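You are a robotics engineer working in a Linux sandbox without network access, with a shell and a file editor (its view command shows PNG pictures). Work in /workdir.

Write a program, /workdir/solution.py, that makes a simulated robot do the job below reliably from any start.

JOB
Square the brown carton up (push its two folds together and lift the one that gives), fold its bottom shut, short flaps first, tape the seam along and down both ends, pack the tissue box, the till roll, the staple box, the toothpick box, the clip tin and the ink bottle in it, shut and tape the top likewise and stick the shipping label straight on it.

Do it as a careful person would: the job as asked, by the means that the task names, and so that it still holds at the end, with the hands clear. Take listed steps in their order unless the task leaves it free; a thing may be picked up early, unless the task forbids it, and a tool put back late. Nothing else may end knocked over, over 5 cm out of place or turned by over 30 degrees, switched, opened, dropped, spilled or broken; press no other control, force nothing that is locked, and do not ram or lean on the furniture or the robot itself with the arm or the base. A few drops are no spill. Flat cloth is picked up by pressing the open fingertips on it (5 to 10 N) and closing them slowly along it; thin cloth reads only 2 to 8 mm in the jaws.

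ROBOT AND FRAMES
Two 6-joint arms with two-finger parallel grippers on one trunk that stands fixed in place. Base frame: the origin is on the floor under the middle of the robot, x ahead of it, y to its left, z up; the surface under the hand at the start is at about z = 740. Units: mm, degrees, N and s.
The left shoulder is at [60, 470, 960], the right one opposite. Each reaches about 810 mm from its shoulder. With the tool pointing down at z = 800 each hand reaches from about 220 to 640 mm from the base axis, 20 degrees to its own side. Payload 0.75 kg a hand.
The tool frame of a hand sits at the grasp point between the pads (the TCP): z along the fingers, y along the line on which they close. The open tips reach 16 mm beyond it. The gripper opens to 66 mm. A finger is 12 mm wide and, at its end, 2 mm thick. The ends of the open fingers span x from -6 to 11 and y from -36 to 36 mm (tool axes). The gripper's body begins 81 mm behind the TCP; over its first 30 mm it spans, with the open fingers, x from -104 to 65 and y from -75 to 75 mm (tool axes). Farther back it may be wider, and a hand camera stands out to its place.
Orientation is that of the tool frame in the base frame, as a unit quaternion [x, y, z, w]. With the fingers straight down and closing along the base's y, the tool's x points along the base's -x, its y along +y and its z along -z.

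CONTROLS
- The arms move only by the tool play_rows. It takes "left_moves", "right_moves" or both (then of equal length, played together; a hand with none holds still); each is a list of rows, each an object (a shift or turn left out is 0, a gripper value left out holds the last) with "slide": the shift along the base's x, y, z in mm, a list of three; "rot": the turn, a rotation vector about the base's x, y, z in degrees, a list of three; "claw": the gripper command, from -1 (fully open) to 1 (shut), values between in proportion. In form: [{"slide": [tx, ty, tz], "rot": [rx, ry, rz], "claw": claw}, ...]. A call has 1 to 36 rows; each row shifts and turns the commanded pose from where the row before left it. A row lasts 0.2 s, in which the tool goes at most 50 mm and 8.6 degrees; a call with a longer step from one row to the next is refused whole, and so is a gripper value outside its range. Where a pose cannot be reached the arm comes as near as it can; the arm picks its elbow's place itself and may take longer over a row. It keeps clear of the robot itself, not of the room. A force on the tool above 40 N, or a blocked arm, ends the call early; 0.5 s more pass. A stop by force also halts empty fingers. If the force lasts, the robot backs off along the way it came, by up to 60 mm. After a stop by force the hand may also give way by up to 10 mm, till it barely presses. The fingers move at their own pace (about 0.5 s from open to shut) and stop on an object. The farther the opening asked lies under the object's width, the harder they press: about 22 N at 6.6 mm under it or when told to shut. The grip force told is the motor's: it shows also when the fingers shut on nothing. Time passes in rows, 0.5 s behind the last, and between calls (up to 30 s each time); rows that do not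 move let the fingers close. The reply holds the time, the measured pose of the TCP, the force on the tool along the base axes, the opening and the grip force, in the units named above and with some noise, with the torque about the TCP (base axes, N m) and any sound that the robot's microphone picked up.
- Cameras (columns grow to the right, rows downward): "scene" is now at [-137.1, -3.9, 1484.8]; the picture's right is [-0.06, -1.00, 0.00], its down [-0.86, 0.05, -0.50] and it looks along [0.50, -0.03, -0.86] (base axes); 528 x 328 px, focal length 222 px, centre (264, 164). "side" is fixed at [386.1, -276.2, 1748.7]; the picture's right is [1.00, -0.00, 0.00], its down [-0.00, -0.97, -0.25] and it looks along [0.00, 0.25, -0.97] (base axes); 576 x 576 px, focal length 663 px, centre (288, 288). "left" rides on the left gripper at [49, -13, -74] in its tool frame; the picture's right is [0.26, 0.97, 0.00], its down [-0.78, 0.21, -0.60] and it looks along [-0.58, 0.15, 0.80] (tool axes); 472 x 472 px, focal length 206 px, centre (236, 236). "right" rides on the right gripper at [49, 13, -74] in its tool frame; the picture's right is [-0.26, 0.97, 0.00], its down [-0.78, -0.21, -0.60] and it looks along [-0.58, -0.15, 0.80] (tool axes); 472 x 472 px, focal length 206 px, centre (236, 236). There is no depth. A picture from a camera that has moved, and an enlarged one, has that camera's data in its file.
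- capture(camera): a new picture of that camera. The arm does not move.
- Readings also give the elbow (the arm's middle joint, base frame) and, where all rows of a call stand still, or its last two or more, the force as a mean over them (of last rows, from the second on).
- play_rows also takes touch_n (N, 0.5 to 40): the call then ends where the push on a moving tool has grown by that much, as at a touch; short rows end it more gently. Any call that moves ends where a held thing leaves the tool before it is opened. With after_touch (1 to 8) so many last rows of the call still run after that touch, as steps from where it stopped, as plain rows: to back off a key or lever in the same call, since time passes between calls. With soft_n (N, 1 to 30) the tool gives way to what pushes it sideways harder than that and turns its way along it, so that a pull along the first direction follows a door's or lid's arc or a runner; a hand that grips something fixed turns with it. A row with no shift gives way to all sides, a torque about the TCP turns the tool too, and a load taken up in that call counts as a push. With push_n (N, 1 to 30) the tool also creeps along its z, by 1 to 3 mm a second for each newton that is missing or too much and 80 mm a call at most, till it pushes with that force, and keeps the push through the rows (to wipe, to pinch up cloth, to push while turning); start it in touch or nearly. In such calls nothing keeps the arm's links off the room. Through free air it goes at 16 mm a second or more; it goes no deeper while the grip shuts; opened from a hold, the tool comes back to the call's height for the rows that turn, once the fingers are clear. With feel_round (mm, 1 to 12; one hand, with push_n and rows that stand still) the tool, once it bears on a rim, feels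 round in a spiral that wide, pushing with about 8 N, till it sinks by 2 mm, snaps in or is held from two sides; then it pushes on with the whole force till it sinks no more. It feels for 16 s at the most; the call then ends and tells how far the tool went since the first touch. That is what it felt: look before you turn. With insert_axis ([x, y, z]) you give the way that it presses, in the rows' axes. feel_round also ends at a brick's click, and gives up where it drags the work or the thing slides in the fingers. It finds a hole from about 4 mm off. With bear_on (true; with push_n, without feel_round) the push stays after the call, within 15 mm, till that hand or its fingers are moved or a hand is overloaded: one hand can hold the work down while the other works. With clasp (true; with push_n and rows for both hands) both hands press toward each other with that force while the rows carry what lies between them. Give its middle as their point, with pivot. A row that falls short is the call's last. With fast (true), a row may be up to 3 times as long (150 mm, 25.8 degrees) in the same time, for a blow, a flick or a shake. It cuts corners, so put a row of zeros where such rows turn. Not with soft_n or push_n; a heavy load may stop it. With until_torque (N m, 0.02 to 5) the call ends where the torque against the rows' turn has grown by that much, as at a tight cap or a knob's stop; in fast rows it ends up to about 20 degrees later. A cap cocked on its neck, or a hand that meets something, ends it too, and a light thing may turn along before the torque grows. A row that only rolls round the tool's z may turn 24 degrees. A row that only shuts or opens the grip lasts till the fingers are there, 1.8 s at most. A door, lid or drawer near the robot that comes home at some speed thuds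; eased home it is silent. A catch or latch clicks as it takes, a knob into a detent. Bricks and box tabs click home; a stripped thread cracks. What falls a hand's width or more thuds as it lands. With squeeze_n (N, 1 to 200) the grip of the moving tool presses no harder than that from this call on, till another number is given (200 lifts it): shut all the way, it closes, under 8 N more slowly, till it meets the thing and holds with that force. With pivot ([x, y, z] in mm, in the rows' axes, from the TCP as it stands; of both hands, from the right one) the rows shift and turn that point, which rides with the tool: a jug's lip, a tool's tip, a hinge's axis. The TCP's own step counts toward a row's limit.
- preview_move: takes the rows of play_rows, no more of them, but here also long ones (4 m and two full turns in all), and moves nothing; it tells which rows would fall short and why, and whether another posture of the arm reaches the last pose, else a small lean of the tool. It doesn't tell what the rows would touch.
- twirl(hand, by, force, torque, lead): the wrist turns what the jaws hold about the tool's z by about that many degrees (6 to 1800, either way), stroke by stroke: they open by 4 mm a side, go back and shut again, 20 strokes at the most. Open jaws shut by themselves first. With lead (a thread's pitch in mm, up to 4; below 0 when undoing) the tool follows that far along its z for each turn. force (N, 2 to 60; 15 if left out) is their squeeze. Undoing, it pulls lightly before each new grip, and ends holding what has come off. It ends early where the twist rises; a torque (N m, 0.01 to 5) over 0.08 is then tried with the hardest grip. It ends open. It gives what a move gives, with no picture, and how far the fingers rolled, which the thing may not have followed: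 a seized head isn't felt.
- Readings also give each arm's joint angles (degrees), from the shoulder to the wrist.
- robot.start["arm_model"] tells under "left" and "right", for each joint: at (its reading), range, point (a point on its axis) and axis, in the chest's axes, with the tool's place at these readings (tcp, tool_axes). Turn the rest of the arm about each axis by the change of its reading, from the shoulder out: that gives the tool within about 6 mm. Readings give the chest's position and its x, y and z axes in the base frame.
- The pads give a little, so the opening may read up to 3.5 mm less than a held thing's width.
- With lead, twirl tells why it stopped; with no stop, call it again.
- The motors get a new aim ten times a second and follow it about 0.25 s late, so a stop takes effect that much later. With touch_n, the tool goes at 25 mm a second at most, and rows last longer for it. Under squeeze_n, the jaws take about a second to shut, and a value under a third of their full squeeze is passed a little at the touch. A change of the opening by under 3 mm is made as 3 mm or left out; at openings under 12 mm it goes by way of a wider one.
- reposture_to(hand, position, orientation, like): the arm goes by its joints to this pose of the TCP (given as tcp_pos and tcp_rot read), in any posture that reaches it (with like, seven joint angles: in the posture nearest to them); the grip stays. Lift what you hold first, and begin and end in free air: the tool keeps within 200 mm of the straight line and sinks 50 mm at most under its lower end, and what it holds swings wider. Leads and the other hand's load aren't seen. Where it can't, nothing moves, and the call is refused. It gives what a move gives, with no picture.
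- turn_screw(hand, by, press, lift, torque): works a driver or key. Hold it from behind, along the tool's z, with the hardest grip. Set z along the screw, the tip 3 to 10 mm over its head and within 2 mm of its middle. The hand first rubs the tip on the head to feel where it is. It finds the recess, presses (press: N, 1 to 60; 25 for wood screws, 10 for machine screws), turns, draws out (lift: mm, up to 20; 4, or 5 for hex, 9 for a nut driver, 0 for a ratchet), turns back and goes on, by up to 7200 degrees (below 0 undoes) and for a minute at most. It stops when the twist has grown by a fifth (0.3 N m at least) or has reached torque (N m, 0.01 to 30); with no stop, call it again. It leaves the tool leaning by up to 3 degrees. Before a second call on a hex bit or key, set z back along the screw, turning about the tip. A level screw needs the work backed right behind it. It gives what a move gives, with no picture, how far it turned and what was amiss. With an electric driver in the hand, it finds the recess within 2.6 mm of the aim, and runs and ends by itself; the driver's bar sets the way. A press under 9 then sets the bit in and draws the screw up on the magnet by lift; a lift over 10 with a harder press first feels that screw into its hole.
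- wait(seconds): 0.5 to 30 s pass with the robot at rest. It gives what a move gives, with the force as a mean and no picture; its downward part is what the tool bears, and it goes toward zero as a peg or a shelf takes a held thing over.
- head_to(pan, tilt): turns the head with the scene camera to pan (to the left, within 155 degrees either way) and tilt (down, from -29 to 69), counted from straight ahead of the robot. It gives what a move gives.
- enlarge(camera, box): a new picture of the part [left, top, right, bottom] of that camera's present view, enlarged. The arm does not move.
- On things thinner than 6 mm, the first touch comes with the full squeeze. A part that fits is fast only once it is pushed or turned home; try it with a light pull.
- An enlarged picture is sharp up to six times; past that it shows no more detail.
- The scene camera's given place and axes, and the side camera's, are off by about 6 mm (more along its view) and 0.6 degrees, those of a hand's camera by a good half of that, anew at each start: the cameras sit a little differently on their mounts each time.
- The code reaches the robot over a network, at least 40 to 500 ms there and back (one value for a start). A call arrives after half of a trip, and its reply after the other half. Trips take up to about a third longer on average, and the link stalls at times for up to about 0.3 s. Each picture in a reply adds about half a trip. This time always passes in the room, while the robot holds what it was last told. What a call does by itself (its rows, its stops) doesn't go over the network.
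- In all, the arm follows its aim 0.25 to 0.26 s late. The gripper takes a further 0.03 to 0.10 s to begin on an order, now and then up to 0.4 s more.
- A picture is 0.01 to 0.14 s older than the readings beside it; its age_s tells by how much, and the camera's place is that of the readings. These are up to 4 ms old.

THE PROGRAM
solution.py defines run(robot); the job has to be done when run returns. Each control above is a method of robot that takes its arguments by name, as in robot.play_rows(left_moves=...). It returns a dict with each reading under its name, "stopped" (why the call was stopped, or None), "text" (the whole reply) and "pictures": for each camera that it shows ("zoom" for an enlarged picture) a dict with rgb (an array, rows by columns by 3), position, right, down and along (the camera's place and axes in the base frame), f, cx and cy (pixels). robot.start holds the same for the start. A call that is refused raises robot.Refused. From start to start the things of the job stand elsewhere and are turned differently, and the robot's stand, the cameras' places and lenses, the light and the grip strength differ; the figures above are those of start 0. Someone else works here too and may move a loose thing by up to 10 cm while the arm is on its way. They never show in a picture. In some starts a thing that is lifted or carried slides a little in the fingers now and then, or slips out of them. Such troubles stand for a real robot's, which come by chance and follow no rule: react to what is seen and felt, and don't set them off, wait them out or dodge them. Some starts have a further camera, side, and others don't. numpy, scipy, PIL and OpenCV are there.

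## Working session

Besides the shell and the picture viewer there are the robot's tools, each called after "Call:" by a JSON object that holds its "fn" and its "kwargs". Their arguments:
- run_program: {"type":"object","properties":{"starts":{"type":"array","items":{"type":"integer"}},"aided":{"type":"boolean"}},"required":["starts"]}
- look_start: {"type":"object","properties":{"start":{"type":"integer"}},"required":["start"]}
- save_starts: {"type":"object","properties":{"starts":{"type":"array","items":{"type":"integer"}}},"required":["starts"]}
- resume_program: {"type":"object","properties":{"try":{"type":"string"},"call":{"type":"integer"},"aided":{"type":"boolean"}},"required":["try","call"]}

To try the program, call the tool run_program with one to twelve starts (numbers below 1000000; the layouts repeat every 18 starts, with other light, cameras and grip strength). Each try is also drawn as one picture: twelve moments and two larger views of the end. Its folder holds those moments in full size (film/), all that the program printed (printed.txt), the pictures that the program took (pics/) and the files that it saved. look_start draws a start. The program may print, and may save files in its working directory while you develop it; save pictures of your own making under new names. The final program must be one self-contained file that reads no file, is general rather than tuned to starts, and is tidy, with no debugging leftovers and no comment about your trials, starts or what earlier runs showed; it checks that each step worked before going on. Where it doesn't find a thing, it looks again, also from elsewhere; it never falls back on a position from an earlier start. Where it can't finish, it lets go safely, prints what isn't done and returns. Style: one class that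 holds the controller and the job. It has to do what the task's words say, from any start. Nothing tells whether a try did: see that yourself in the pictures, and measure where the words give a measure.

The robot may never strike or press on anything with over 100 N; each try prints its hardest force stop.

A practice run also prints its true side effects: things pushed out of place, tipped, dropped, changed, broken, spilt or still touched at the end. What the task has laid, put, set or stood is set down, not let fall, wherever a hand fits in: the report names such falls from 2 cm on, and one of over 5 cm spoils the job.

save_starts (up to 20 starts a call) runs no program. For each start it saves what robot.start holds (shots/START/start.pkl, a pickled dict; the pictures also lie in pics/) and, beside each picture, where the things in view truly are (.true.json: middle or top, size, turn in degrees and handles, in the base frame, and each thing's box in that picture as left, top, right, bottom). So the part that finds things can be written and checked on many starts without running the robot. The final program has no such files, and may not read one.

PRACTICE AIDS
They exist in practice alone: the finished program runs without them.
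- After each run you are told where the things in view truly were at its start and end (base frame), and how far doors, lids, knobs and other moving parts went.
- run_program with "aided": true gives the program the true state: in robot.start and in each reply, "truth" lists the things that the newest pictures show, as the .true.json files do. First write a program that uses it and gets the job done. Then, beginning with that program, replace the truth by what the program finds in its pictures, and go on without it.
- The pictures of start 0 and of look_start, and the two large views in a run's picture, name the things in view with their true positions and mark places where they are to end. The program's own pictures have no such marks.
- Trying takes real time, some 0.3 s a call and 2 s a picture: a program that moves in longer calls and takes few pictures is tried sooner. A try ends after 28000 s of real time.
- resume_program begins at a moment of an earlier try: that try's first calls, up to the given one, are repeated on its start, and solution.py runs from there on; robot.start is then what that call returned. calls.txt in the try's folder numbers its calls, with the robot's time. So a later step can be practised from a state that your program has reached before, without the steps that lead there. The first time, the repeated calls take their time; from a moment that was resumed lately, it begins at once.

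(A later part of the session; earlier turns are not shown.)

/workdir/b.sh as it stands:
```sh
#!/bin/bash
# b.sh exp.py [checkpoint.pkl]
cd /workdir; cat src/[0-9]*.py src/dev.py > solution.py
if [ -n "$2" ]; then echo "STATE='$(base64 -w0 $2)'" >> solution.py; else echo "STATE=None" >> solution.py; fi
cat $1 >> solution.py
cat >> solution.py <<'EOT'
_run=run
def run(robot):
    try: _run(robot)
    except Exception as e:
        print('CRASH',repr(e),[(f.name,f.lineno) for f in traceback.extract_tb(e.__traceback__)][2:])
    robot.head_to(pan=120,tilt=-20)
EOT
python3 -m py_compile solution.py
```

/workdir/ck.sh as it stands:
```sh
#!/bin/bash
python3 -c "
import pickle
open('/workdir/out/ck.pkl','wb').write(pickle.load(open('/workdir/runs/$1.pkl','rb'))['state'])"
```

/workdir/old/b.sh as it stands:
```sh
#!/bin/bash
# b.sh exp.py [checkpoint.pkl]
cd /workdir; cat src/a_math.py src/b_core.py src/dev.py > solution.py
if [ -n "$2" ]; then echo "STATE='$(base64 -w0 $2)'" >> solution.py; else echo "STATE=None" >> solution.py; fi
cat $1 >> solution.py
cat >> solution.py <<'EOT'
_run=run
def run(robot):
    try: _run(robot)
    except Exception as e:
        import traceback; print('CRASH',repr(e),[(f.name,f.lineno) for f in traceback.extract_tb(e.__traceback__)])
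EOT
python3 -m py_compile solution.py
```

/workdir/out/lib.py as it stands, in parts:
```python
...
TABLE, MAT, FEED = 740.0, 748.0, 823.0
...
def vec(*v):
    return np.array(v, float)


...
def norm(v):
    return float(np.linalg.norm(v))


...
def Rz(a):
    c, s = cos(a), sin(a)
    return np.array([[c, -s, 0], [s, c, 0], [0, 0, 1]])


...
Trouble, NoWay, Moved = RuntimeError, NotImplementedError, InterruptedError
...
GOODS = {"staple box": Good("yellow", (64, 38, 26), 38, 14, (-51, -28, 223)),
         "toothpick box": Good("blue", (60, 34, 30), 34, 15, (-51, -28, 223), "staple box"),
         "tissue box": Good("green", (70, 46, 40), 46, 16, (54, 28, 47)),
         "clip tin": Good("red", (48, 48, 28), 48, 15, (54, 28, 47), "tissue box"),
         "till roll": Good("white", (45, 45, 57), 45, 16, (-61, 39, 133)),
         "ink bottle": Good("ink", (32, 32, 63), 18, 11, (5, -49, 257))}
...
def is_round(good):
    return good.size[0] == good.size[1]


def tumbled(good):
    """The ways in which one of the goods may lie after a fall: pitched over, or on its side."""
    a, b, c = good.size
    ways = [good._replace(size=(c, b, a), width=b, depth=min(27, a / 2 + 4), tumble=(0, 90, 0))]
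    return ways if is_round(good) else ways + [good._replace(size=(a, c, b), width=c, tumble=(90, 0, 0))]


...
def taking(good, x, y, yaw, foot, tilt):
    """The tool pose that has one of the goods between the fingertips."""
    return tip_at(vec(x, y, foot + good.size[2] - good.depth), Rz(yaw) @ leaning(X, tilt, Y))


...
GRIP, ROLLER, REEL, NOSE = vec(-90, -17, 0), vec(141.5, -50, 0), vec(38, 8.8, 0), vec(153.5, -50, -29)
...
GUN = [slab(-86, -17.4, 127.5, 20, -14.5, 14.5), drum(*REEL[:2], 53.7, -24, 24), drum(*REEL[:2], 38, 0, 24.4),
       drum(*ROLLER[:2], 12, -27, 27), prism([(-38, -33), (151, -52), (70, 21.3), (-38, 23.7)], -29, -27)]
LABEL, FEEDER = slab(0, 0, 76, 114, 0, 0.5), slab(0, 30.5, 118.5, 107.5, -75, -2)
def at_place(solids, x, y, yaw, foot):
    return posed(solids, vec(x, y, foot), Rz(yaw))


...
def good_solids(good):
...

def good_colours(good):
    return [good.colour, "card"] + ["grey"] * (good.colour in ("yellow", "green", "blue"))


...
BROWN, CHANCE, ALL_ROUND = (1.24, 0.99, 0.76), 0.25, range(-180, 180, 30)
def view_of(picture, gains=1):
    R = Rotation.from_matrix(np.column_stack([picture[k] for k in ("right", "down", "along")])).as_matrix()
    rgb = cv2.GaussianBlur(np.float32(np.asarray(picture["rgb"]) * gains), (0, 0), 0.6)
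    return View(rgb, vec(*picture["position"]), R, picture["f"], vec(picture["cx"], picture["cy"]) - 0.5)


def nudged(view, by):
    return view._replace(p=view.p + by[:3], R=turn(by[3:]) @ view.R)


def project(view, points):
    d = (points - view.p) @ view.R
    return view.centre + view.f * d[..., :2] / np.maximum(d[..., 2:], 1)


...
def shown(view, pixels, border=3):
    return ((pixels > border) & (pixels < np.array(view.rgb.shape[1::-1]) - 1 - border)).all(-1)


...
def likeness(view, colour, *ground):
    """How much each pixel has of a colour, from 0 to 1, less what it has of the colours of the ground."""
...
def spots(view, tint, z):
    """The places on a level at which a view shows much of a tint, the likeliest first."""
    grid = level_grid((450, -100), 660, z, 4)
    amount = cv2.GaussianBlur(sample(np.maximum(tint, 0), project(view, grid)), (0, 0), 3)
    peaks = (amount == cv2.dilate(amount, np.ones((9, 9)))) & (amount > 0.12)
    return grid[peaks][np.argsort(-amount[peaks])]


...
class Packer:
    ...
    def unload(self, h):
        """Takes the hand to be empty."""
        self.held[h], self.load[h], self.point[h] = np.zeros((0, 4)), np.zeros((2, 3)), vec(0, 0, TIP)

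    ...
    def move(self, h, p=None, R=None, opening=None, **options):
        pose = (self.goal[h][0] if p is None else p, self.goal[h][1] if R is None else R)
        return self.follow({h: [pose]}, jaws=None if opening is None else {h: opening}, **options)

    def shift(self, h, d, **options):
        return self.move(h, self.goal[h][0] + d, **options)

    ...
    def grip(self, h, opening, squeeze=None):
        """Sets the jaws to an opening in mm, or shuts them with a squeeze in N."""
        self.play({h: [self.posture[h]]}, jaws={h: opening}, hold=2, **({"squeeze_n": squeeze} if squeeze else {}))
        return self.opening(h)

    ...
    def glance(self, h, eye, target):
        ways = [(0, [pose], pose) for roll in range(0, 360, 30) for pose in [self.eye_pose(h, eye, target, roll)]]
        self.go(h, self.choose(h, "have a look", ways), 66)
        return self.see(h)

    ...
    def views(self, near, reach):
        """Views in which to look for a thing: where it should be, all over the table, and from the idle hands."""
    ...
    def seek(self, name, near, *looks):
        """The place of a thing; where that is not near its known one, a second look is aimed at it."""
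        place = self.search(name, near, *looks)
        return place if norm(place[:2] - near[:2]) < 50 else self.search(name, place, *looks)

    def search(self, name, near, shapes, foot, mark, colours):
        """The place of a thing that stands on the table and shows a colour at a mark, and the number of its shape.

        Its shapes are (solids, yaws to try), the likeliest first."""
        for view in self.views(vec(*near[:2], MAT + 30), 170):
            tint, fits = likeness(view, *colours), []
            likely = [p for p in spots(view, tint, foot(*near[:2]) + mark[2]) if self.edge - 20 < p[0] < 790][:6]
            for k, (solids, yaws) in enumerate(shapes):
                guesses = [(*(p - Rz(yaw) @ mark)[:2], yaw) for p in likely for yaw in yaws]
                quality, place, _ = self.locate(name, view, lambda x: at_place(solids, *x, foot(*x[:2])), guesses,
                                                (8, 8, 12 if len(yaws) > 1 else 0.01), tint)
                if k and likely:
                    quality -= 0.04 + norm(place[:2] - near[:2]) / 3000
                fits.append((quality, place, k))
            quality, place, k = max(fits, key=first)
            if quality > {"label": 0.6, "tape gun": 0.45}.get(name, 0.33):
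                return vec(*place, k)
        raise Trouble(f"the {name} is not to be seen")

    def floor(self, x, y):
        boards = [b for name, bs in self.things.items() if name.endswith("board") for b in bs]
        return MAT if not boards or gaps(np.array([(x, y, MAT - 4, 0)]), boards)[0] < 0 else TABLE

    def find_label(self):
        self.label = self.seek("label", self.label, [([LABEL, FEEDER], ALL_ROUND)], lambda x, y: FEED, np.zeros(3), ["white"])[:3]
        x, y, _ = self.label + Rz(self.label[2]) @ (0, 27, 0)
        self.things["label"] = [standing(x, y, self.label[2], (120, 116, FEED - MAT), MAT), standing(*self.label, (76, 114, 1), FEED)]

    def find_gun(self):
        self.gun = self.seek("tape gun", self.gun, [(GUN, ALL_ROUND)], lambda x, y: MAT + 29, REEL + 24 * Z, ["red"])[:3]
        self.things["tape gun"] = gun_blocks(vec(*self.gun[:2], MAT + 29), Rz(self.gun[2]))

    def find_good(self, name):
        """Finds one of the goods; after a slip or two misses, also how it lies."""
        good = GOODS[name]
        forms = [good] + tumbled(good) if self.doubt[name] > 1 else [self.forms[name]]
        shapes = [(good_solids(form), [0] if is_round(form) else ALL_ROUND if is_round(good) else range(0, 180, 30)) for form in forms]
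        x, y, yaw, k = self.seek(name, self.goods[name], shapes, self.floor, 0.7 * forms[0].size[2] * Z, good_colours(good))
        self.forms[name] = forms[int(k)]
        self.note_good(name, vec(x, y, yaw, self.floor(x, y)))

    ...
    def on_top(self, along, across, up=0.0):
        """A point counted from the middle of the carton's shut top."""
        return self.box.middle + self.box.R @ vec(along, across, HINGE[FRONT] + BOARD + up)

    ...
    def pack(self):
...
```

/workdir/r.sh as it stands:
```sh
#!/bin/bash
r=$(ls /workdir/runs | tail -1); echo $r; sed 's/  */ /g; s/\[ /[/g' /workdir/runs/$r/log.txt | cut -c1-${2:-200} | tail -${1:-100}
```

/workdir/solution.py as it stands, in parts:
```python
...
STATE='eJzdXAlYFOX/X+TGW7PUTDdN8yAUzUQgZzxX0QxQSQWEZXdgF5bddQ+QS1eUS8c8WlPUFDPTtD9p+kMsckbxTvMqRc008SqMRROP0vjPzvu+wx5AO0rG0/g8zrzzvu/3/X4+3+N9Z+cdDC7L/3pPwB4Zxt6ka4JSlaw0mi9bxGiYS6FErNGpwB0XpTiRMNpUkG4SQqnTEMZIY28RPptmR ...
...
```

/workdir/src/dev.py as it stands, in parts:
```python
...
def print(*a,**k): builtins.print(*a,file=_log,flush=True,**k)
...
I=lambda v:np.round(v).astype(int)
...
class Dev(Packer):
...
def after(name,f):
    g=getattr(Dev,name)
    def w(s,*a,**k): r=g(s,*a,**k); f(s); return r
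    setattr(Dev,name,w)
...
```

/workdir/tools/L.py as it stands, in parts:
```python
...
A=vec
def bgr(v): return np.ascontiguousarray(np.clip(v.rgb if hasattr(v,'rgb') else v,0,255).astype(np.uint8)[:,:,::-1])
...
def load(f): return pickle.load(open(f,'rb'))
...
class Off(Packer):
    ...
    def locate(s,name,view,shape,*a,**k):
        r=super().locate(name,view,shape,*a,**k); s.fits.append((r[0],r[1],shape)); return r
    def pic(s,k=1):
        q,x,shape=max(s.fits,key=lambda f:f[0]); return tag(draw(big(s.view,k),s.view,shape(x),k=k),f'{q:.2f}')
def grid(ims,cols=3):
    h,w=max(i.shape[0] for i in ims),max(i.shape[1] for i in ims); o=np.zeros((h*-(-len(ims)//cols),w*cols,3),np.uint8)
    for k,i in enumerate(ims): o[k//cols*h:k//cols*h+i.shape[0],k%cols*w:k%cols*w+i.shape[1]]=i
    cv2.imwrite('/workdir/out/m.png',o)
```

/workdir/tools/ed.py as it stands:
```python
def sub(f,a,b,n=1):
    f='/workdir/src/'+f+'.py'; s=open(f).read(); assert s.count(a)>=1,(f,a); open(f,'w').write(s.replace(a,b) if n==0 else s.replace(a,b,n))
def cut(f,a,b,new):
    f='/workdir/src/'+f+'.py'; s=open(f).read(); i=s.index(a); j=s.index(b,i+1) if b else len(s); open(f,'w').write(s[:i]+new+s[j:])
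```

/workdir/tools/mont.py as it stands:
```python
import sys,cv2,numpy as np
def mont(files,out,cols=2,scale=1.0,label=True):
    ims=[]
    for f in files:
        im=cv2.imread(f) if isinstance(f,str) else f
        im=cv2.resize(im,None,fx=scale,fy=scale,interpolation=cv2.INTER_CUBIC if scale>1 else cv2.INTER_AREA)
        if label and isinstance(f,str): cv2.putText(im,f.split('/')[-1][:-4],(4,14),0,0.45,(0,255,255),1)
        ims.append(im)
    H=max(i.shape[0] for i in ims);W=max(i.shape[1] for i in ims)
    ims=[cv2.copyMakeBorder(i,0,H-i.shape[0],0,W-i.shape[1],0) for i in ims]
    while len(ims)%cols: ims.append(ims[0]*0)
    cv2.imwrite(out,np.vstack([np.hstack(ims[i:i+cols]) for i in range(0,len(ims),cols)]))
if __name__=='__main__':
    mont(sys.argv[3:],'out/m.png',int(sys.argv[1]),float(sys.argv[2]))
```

```bash
cd /workdir && ./r.sh 40 110
```

```text
121_start67
[381] clip tin [598 480 0 0] q=0.47 moved 8 err [-3 2 15] z 740 tilt 0
[388] closer l stap [4 2 0 -6] q=0.49
drawn
[398] staple box [654 218 66 0] q=0.50x2 moved 52 err [-2 1 0] z 748 tilt 0
[406] closer l stap [4 2 0 -5] q=0.50
drawn
[416] staple box [603 220 67 0] q=0.53x2 moved 51 err [-3 2 0] z 748 tilt 0
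 [447] STOP stopped in row 6 (left hand): the held thing left the tool; the commanded pose is now the measured
[447] RESYNC left [-0.1 -0.4 0.8 0.4 0. -1.2]
[544] closer l toot [5 1 1 -5] q=0.67
drawn
[610] tissue box [639 154 64 0] q=0.42x2 moved 51 err [-3 2 -1] z 748 tilt 0
 [623] STOP stopped in row 7 (left hand): the held thing left the tool; the commanded pose is now the measured
[623] RESYNC left [-4.8 -5.1 8.9 0.9 -3.5 -4. ]
CRASH RuntimeError('the ink bottle is not to be seen') [('pack', 2010), ('account_for', 2003), ('find_good', 1
```

```bash
cd /workdir && ls runs/121_start67/v_06[2-9]* | tr '\n' ' ' | sed 's/runs.121_start67.//g'; tail -22 runs/121_start67/calls.txt | awk '{printf "%s:%s ",$1,$4}'; ls runs/121_start67/pics/*png | tail -9 | xargs -n1 basename | tr '\n' ' '; python3 - <<'E'
exec(open('/workdir/tools/L.py').read())
fs=sorted(glob.glob('runs/121_start67/pics/*png'))[-5:]
b=Off(sorted(glob.glob('runs/121_start67/v_*seek*'))[-1]); ims=[]; g=GOODS['ink bottle']
for f in fs:
    d=json.load(open(f[:-3]+'json')); d['rgb']=cv2.imread(f)[:,:,::-1]
    if 'zoom' not in f: continue
    v=nudged(view_of(d,b.gains['scene']),b.mount['scene']); b.view=v; b.fits=[]; u=project(v,A(619,357,756)).astype(int)
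    if not shown(v,u): continue
    t=likeness(v,*good_colours(g)); print(spots(v,t,780)[:4])
    for fm in [g]+tumbled(g): print(b.locate('ink bottle',v,lambda x:at_place(good_solids(fm),*x,740),[(616,359,y) for y in ALL_ROUND],(8,8,12),t))
    ims+=[b.pic(5)[max(0,5*u[1]-130):5*u[1]+130,max(0,5*u[0]-130):5*u[0]+130],bgr(v)]
grid(ims,2)
E
```

```text
v_0625_box.pkl v_0626_seek.pkl v_0627_seek.pkl v_0628_seek.pkl v_0638_seek.pkl v_0651_seek.pkl 631:enlarge 632:enlarge 633:play_rows 634:capture 635:play_rows 636:play_rows 637:capture 638:play_rows 639:play_rows 640:capture 641:play_rows 642:enlarge 643:enlarge 644:enlarge 645:enlarge 646:play_rows 647:capture 648:play_rows 649:play_rows 650:capture 651:play_rows 652:head_to 692_left.png 695_right.png 698_right.png 700_zoom.png 701_zoom.png 702_zoom.png 703_zoom.png 706_left.png 709_right.png [[222. 260. 780.]
 [582. 324. 780.]
 [290. 468. 780.]
 [262. 440. 780.]]
(0.21411984925176586, array([599.1, 346.4,   6.6]), np.float64(-12.91685426936429))
(0.5016309304057427, array([617. , 359.8,  67.7]), np.float64(94.61322983255926))
```

View /workdir/out/m.png

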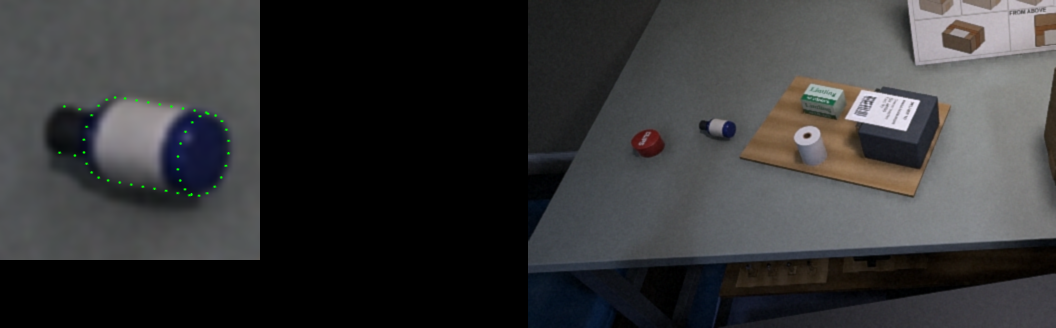

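```bash
cd /workdir && cat > /tmp/e.py <<'E'
exec(open('/workdir/tools/ed.py').read())
cut('4_look','    def search(self','    def floor(','''    def search(self, name, near, shapes, foot, colours):
        """The place of a thing that stands on the table, and the number of its shape.

        Its shapes, the likeliest first, are its solids, the marks at which it shows its colour, and the yaws to try."""
        for view in self.views(vec(*near[:2], MAT + 30), 170):
            tint, fits = likeness(view, *colours), []
            for k, (solids, marks, yaws) in enumerate(shapes):
                likely = [p for p in spots(view, tint, foot(*near[:2]) + marks[0][2]) if self.edge - 20 < p[0] < 790][:6]
                guesses = [(*(p - Rz(yaw) @ mark)[:2], yaw) for p, mark, yaw in product(likely, marks, yaws)]
                quality, place, _ = self.locate(name, view, lambda x: at_place(solids, *x, foot(*x[:2])), guesses,
                                                (8, 8, 12 if len(yaws) > 1 else 0.01), tint)
                if quality > {"label": 0.6, "tape gun": 0.45}.get(name, 0.38 if k else 0.33):
                    fits.append((quality - (k > 0) * (0.04 + norm(place[:2] - near[:2]) / 3000), vec(*place, k)))
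            if fits:
                return max(fits, key=first)[1]
        raise Trouble(f"the {name} is not to be seen")

''')
sub('4_look','[([LABEL, FEEDER], ALL_ROUND)], lambda x, y: FEED, np.zeros(3), ["white"]','[([LABEL, FEEDER], [(0, 0, 0)], ALL_ROUND)], lambda x, y: FEED, ["white"]')
sub('4_look','[(GUN, ALL_ROUND)], lambda x, y: MAT + 29, REEL + 24 * Z, ["red"]','[(GUN, [REEL + 24 * Z], ALL_ROUND)], lambda x, y: MAT + 29, ["red"]')
cut('4_look','        shapes = [(good_solids(form)','        self.forms[name] = forms','''        x, y, yaw, k = self.seek(name, self.goods[name], [good_shape(form) for form in forms], self.floor, good_colours(good))
''')
sub('2_sight','def good_colours(good):','''def good_shape(good):
    marks = [(x, 0, 0.7 * good.size[2]) for x in ((-26, 0, 14) if good.colour == "ink" and good.tumble[1] else [0])]
    return good_solids(good), marks, [0] if is_round(good) else ALL_ROUND if good.colour == "ink" else ALL_ROUND[6:]


def good_colours(good):''')
E
python3 /tmp/e.py; ./ck.sh 121_start67/v_0625_box; cat > e.py <<'E'
def run(robot):
    b=Dev(robot,STATE)
    after('draw_near',lambda s:print('drawn'))
    f=Dev.plan_carry
    def g(s,h,n,*a): r=f(s,h,n,*a); print(f'[{s.n}]',h,n,I(r[0]),I(r[1]),r[2]); return r
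    Dev.plan_carry=g
    b.pack(); b.glance('right',b.on_top(0,0,250),b.box.middle); print('DONE')
E
./b.sh e.py out/ck.pkl
```

```text
(no output)
```

Call:
{"fn": "resume_program", "kwargs": {"try": "121_start67", "call": 624, "aided": true}}

```text
start 67: the program ran to its end; ended at 1209 s after 27 calls; force stops 0; side effects: tc picks on the floor; tc ink on the floor; tc ink was dropped, not set down; tc picks was dropped, not set down; tc staples was dropped, not set down; staple box was let fall 9 cm into its place; picture: runs/122_start67/film.png
truly, at the start (base frame, mm): brown carton middle [510.0, -205.0, 742.0], turned -99.0 degrees; tissue box middle [664.0, 107.0, 768.0], turned -115.0 degrees; brown carton inside top [466.0, -198.0, 823.0], turned -99.0 degrees; till roll middle [522.0, 172.0, 776.0], turned 155.0 degrees; staple box middle [704.0, 195.0, 761.0], turned -115.0 degrees; toothpick box middle [563.0, 260.0, 763.0], turned -115.0 degrees; clip tin middle [634.0, 228.0, 762.0], turned 155.0 degrees; ink bottle middle [593.0, 139.0, 779.0], turned 155.0 degrees; shipping label middle [545.0, 35.0, 823.0], turned 155.0 degrees; label feeder middle [534.0, 11.0, 785.0], turned 155.0 degrees; brown carton left bottom flap middle [427.0, -167.0, 748.0], turned to 0.0 degrees (shut 90.0, open 0.0); brown carton front bottom flap middle [420.0, -191.0, 742.0], turned to 0.0 degrees (shut 90.0, open 0.0); goods board middle [578.0, 108.0, 744.0], turned 155.0 degrees; brown carton left wall middle [514.0, -180.0, 748.0], turned to 2.0 degrees (shut 90.0, open 0.0); brown carton back bottom flap middle [396.0, -349.0, 751.0], turned to 0.0 degrees (shut 90.0, open 0.0)
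truly, at the end (base frame, mm): brown carton middle [492.0, -365.0, 792.0], turned -95.0 degrees; tissue box middle [640.0, 151.0, 768.0], turned -115.0 degrees; brown carton inside top [411.0, -358.0, 748.0], turned -95.0 degrees; till roll middle [522.0, 172.0, 776.0], turned 155.0 degrees; staple box middle [598.0, 223.0, 761.0], turned -84.0 degrees; toothpick box middle [525.0, 486.0, 19.0], turned 176.0 degrees; clip tin middle [601.0, 478.0, 754.0], turned 165.0 degrees; ink bottle middle [-79.0, 496.0, 18.0], turned -78.0 degrees; shipping label middle [545.0, 35.0, 823.0], turned 155.0 degrees; brown carton right top flap middle [401.0, -465.0, 880.0], turned to 0.0 degrees (shut 90.0, open 0.0); brown carton back top flap middle [330.0, -352.0, 884.0], turned to 1.2 degrees (shut 90.0, open 0.0); brown carton right wall middle [400.0, -465.0, 792.0], turned to 89.1 degrees (shut 90.0, open 0.0); brown carton front top flap middle [492.0, -365.0, 884.0], turned to 0.4 degrees (shut 90.0, open 0.0); brown carton back wall middle [329.0, -352.0, 792.0], turned to 90.9 degrees (shut 90.0, open 0.0); red tape gun middle [451.0, -596.0, 777.0], turned 14.0 degrees; brown carton right bottom flap middle [404.0, -424.0, 746.0], turned to 89.9 degrees (shut 90.0, open 0.0)
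truly, parts that move: brown carton left bottom flap turns from 90 (shut) to 0 (open) degrees: 0 at the start, 0 to 89.9 on the way, 89.9 at the end; brown carton front bottom flap turns from 90 (shut) to 0 (open) degrees: 0 at the start, 0 to 90.2 on the way, 90.2 at the end; brown carton left wall turns from 90 (shut) to 0 (open) degrees: 2 at the start, 2 to 89.1 on the way, 89.1 at the end; brown carton back bottom flap turns from 90 (shut) to 0 (open) degrees: 0 at the start, 0 to 90.2 on the way, 90.2 at the end; brown carton front top flap turns from 90 (shut) to 0 (open) degrees: 0.4 at the start, 0.4 to 0.4 on the way, 0.4 at the end; brown carton left top flap turns from 90 (shut) to 0 (open) degrees: -0 at the start, -0 to -0 on the way, -0 at the end; brown carton right top flap turns from 90 (shut) to 0 (open) degrees: 0 at the start, 0 to 0 on the way, 0 at the end; brown carton back top flap turns from 90 (shut) to 0 (open) degrees: 1.2 at the start, 1.2 to 1.2 on the way, 1.2 at the end
```

```bash
cd /workdir && ./r.sh 40 130
```

```text
122_start67
 [631] HEARD thud
[631] RESYNC left [3.6 8.4 -12.3 -0.2 1.7 4.1]
CRASH RuntimeError('the ink bottle is not to be seen') [('pack', 2012), ('account_for', 2005), ('find_good', 1155), ('seek', 2211)
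```

```bash
cd /workdir; grep "pack t" runs/113_start59/log.txt; cat > e.py <<'E'
def run(robot):
    b=Dev(robot,STATE)
    after('draw_near',lambda s:print('drawn'))
    f=Dev.plan_carry
    def g(s,h,n,*a): r=f(s,h,n,*a); print(f'[{s.n}]',h[0],n[:4],I(r[0][:3]),I(r[1][:3]),r[2]); return r
    Dev.plan_carry=g
    t=Dev.take; todo={'tissue box','clip tin','till roll','ink bottle'}
    def take(s,h,n,place,tilt):
        r=t(s,h,n,place,tilt)
        if n in todo:
            todo.remove(n); s.move(h,*taking(s.forms[n],*place+(0,0,0,30),tilt+(62 if tilt<10 else -62))); s.grip(h,66); s.unload(h); s.shift(h,70*Z); print('DROP'); raise Moved()
        return r
    Dev.take=take
    b.pack(); b.glance('right',b.on_top(0,0,250),b.box.middle); print('DONE')
E
./b.sh e.py runs/113_start59/ck_$(grep "pack t" runs/113_start59/log.txt | cut -d' ' -f2).pkl
```

```text
CHECKPOINT 333 pack t=621
```

```bash
cd /workdir && cat e.py && wc -l src/*.py && cat b.sh full.py
```

```text
def run(robot):
    b=Dev(robot,STATE)
    after('draw_near',lambda s:print('drawn'))
    f=Dev.plan_carry
    def g(s,h,n,*a): r=f(s,h,n,*a); print(f'[{s.n}]',h[0],n[:4],I(r[0][:3]),I(r[1][:3]),r[2]); return r
    Dev.plan_carry=g
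    t=Dev.take; todo={'tissue box','clip tin','till roll','ink bottle'}
    def take(s,h,n,place,tilt):
        r=t(s,h,n,place,tilt)
        if n in todo:
            todo.remove(n); s.move(h,*taking(s.forms[n],*place+(0,0,0,30),tilt+(62 if tilt<10 else -62))); s.grip(h,66); s.unload(h); s.shift(h,70*Z); print('DROP'); raise Moved()
        return r
    Dev.take=take
    b.pack(); b.glance('right',b.on_top(0,0,250),b.box.middle); print('DONE')
   205 src/1_math.py
   205 src/2_shapes.py
   311 src/2_sight.py
   272 src/3_motion.py
   228 src/4_look.py
   190 src/5_square.py
   156 src/6_fold.py
   231 src/7_tape.py
   220 src/8_pack.py
    94 src/9_label.py
   197 src/dev.py
  2309 total
#!/bin/bash
# b.sh exp.py [checkpoint.pkl]
cd /workdir; cat src/[0-9]*.py src/dev.py > solution.py
if [ -n "$2" ]; then echo "STATE='$(base64 -w0 $2)'" >> solution.py; else echo "STATE=None" >> solution.py; fi
cat $1 >> solution.py
cat >> solution.py <<'EOT'
_run=run
def run(robot):
    try: _run(robot)
    except Exception as e:
        print('CRASH',repr(e),[(f.name,f.lineno) for f in traceback.extract_tb(e.__traceback__)][2:])
    robot.head_to(pan=120,tilt=-20)
EOT
python3 -m py_compile solution.py
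def run(robot):
    b=Dev(robot,STATE)
    S=['get_bearings','square_up','shut','tape','turn_over','pack','shut','tape','label_box']
    for k in range(b.__dict__.get('stage',0),len(S)):
        b.stage=k
        if k: b.save(S[k])
        getattr(b,S[k])()
    b.peek('scene',b.on_top(0,0),130); print('ALL DONE')
```

Call:
{"fn": "resume_program", "kwargs": {"try": "113_start59", "call": 333, "aided": true}}

```text
start 59: the program ran to its end; ended at 825 s after 126 calls; force stops 0; side effects: tc tissues is still touched; picture: runs/123_start59/film.png
truly, at the start (base frame, mm): tissue box middle [482.0, 43.0, 768.0], turned -178.0 degrees; brown carton inside top [445.0, -181.0, 823.0], turned -91.0 degrees; till roll middle [477.0, 199.0, 776.0], turned 92.0 degrees; staple box middle [579.0, 46.0, 761.0], turned -178.0 degrees; toothpick box middle [574.0, 202.0, 763.0], turned -178.0 degrees; clip tin middle [576.0, 124.0, 762.0], turned 92.0 degrees; ink bottle middle [479.0, 121.0, 779.0], turned 92.0 degrees; shipping label middle [365.0, 117.0, 823.0], turned 92.0 degrees; label feeder middle [339.0, 116.0, 785.0], turned 92.0 degrees; goods board middle [445.0, 119.0, 744.0], turned 92.0 degrees; brown carton left bottom flap middle [402.0, -156.0, 748.0], turned to 0.0 degrees (shut 90.0, open 0.0); brown carton front bottom flap middle [398.0, -181.0, 742.0], turned to 0.0 degrees (shut 90.0, open 0.0); brown carton left wall middle [489.0, -156.0, 748.0], turned to 2.0 degrees (shut 90.0, open 0.0); brown carton back bottom flap middle [396.0, -341.0, 751.0], turned to 0.0 degrees (shut 90.0, open 0.0); brown carton back wall middle [488.0, -341.0, 751.0], turned to 178.0 degrees (shut 90.0, open 0.0); brown carton left top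 flap middle [577.0, -157.0, 748.0], turned to 0.0 degrees (shut 90.0, open 0.0)
truly, at the end (base frame, mm): brown carton middle [497.0, -374.0, 792.0], turned -96.0 degrees; tissue box middle [480.0, 43.0, 846.0], turned -178.0 degrees; brown carton inside top [416.0, -365.0, 748.0], turned -96.0 degrees; till roll middle [477.0, 199.0, 776.0], turned 92.0 degrees; staple box middle [396.0, -314.0, 760.0], turned 127.0 degrees; toothpick box middle [397.0, -314.0, 788.0], turned 127.0 degrees; clip tin middle [576.0, 124.0, 762.0], turned 92.0 degrees; ink bottle middle [479.0, 121.0, 779.0], turned 92.0 degrees; shipping label middle [365.0, 117.0, 823.0], turned 92.0 degrees; goods board middle [445.0, 119.0, 744.0], turned 92.0 degrees; label feeder middle [339.0, 116.0, 785.0], turned 92.0 degrees; brown carton right top flap middle [405.0, -472.0, 880.0], turned to -0.1 degrees (shut 90.0, open 0.0); brown carton back top flap middle [335.0, -358.0, 884.0], turned to 1.0 degrees (shut 90.0, open 0.0); brown carton right wall middle [405.0, -472.0, 792.0], turned to 89.5 degrees (shut 90.0, open 0.0); brown carton front top flap middle [497.0, -374.0, 884.0], turned to 0.1 degrees (shut 90.0, open 0.0); brown carton left top flap middle [427.0, -259.0, 880.0], turned to -1.2 degrees (shut 90.0, open 0.0)
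truly, parts that move: brown carton left bottom flap turns from 90 (shut) to 0 (open) degrees: 0 at the start, 0 to 101.5 on the way, 89.9 at the end; brown carton front bottom flap turns from 90 (shut) to 0 (open) degrees: 0 at the start, -1.5 to 90.3 on the way, 90.2 at the end; brown carton left wall turns from 90 (shut) to 0 (open) degrees: 2 at the start, 2 to 135 on the way, 89.5 at the end; brown carton back bottom flap turns from 90 (shut) to 0 (open) degrees: 0 at the start, -7.1 to 90.3 on the way, 90.2 at the end; brown carton back wall turns from 90 (shut) to 0 (open) degrees: 178 at the start, 45 to 178 on the way, 90.5 at the end; brown carton left top flap turns from 90 (shut) to 0 (open) degrees: 0 at the start, -1.4 to 0 on the way, -1.2 at the end; brown carton back top flap turns from 90 (shut) to 0 (open) degrees: 0 at the start, 0 to 3.9 on the way, 1 at the end; brown carton front top flap turns from 90 (shut) to 0 (open) degrees: 0 at the start, -6.7 to 3.6 on the way, 0.1 at the end
```

```bash
cd /workdir && ./r.sh 40 160
```

```text
123_start59
[341] l stap [574 44 2] [321 -96 280] 30
[344] closer l stap [4 4 -1 -4] q=0.61
[367] r stap [319 -91 100] [392 -313 127] 28
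[393] l toot [570 199 3] [321 -96 300] 15
[396] closer l toot [1 4 -1 -6] q=0.70
[421] r toot [325 -97 121] [392 -313 127] 28
[447] l tiss [478 41 2] [321 -96 300] 15
CRASH RuntimeError('the left arm does not reach [480. 44. 853.]') [('pack', 2017), ('pack_next', 1988), ('pass_on', 1935), ('carry', 1907), ('take', 2321), ('mo
```

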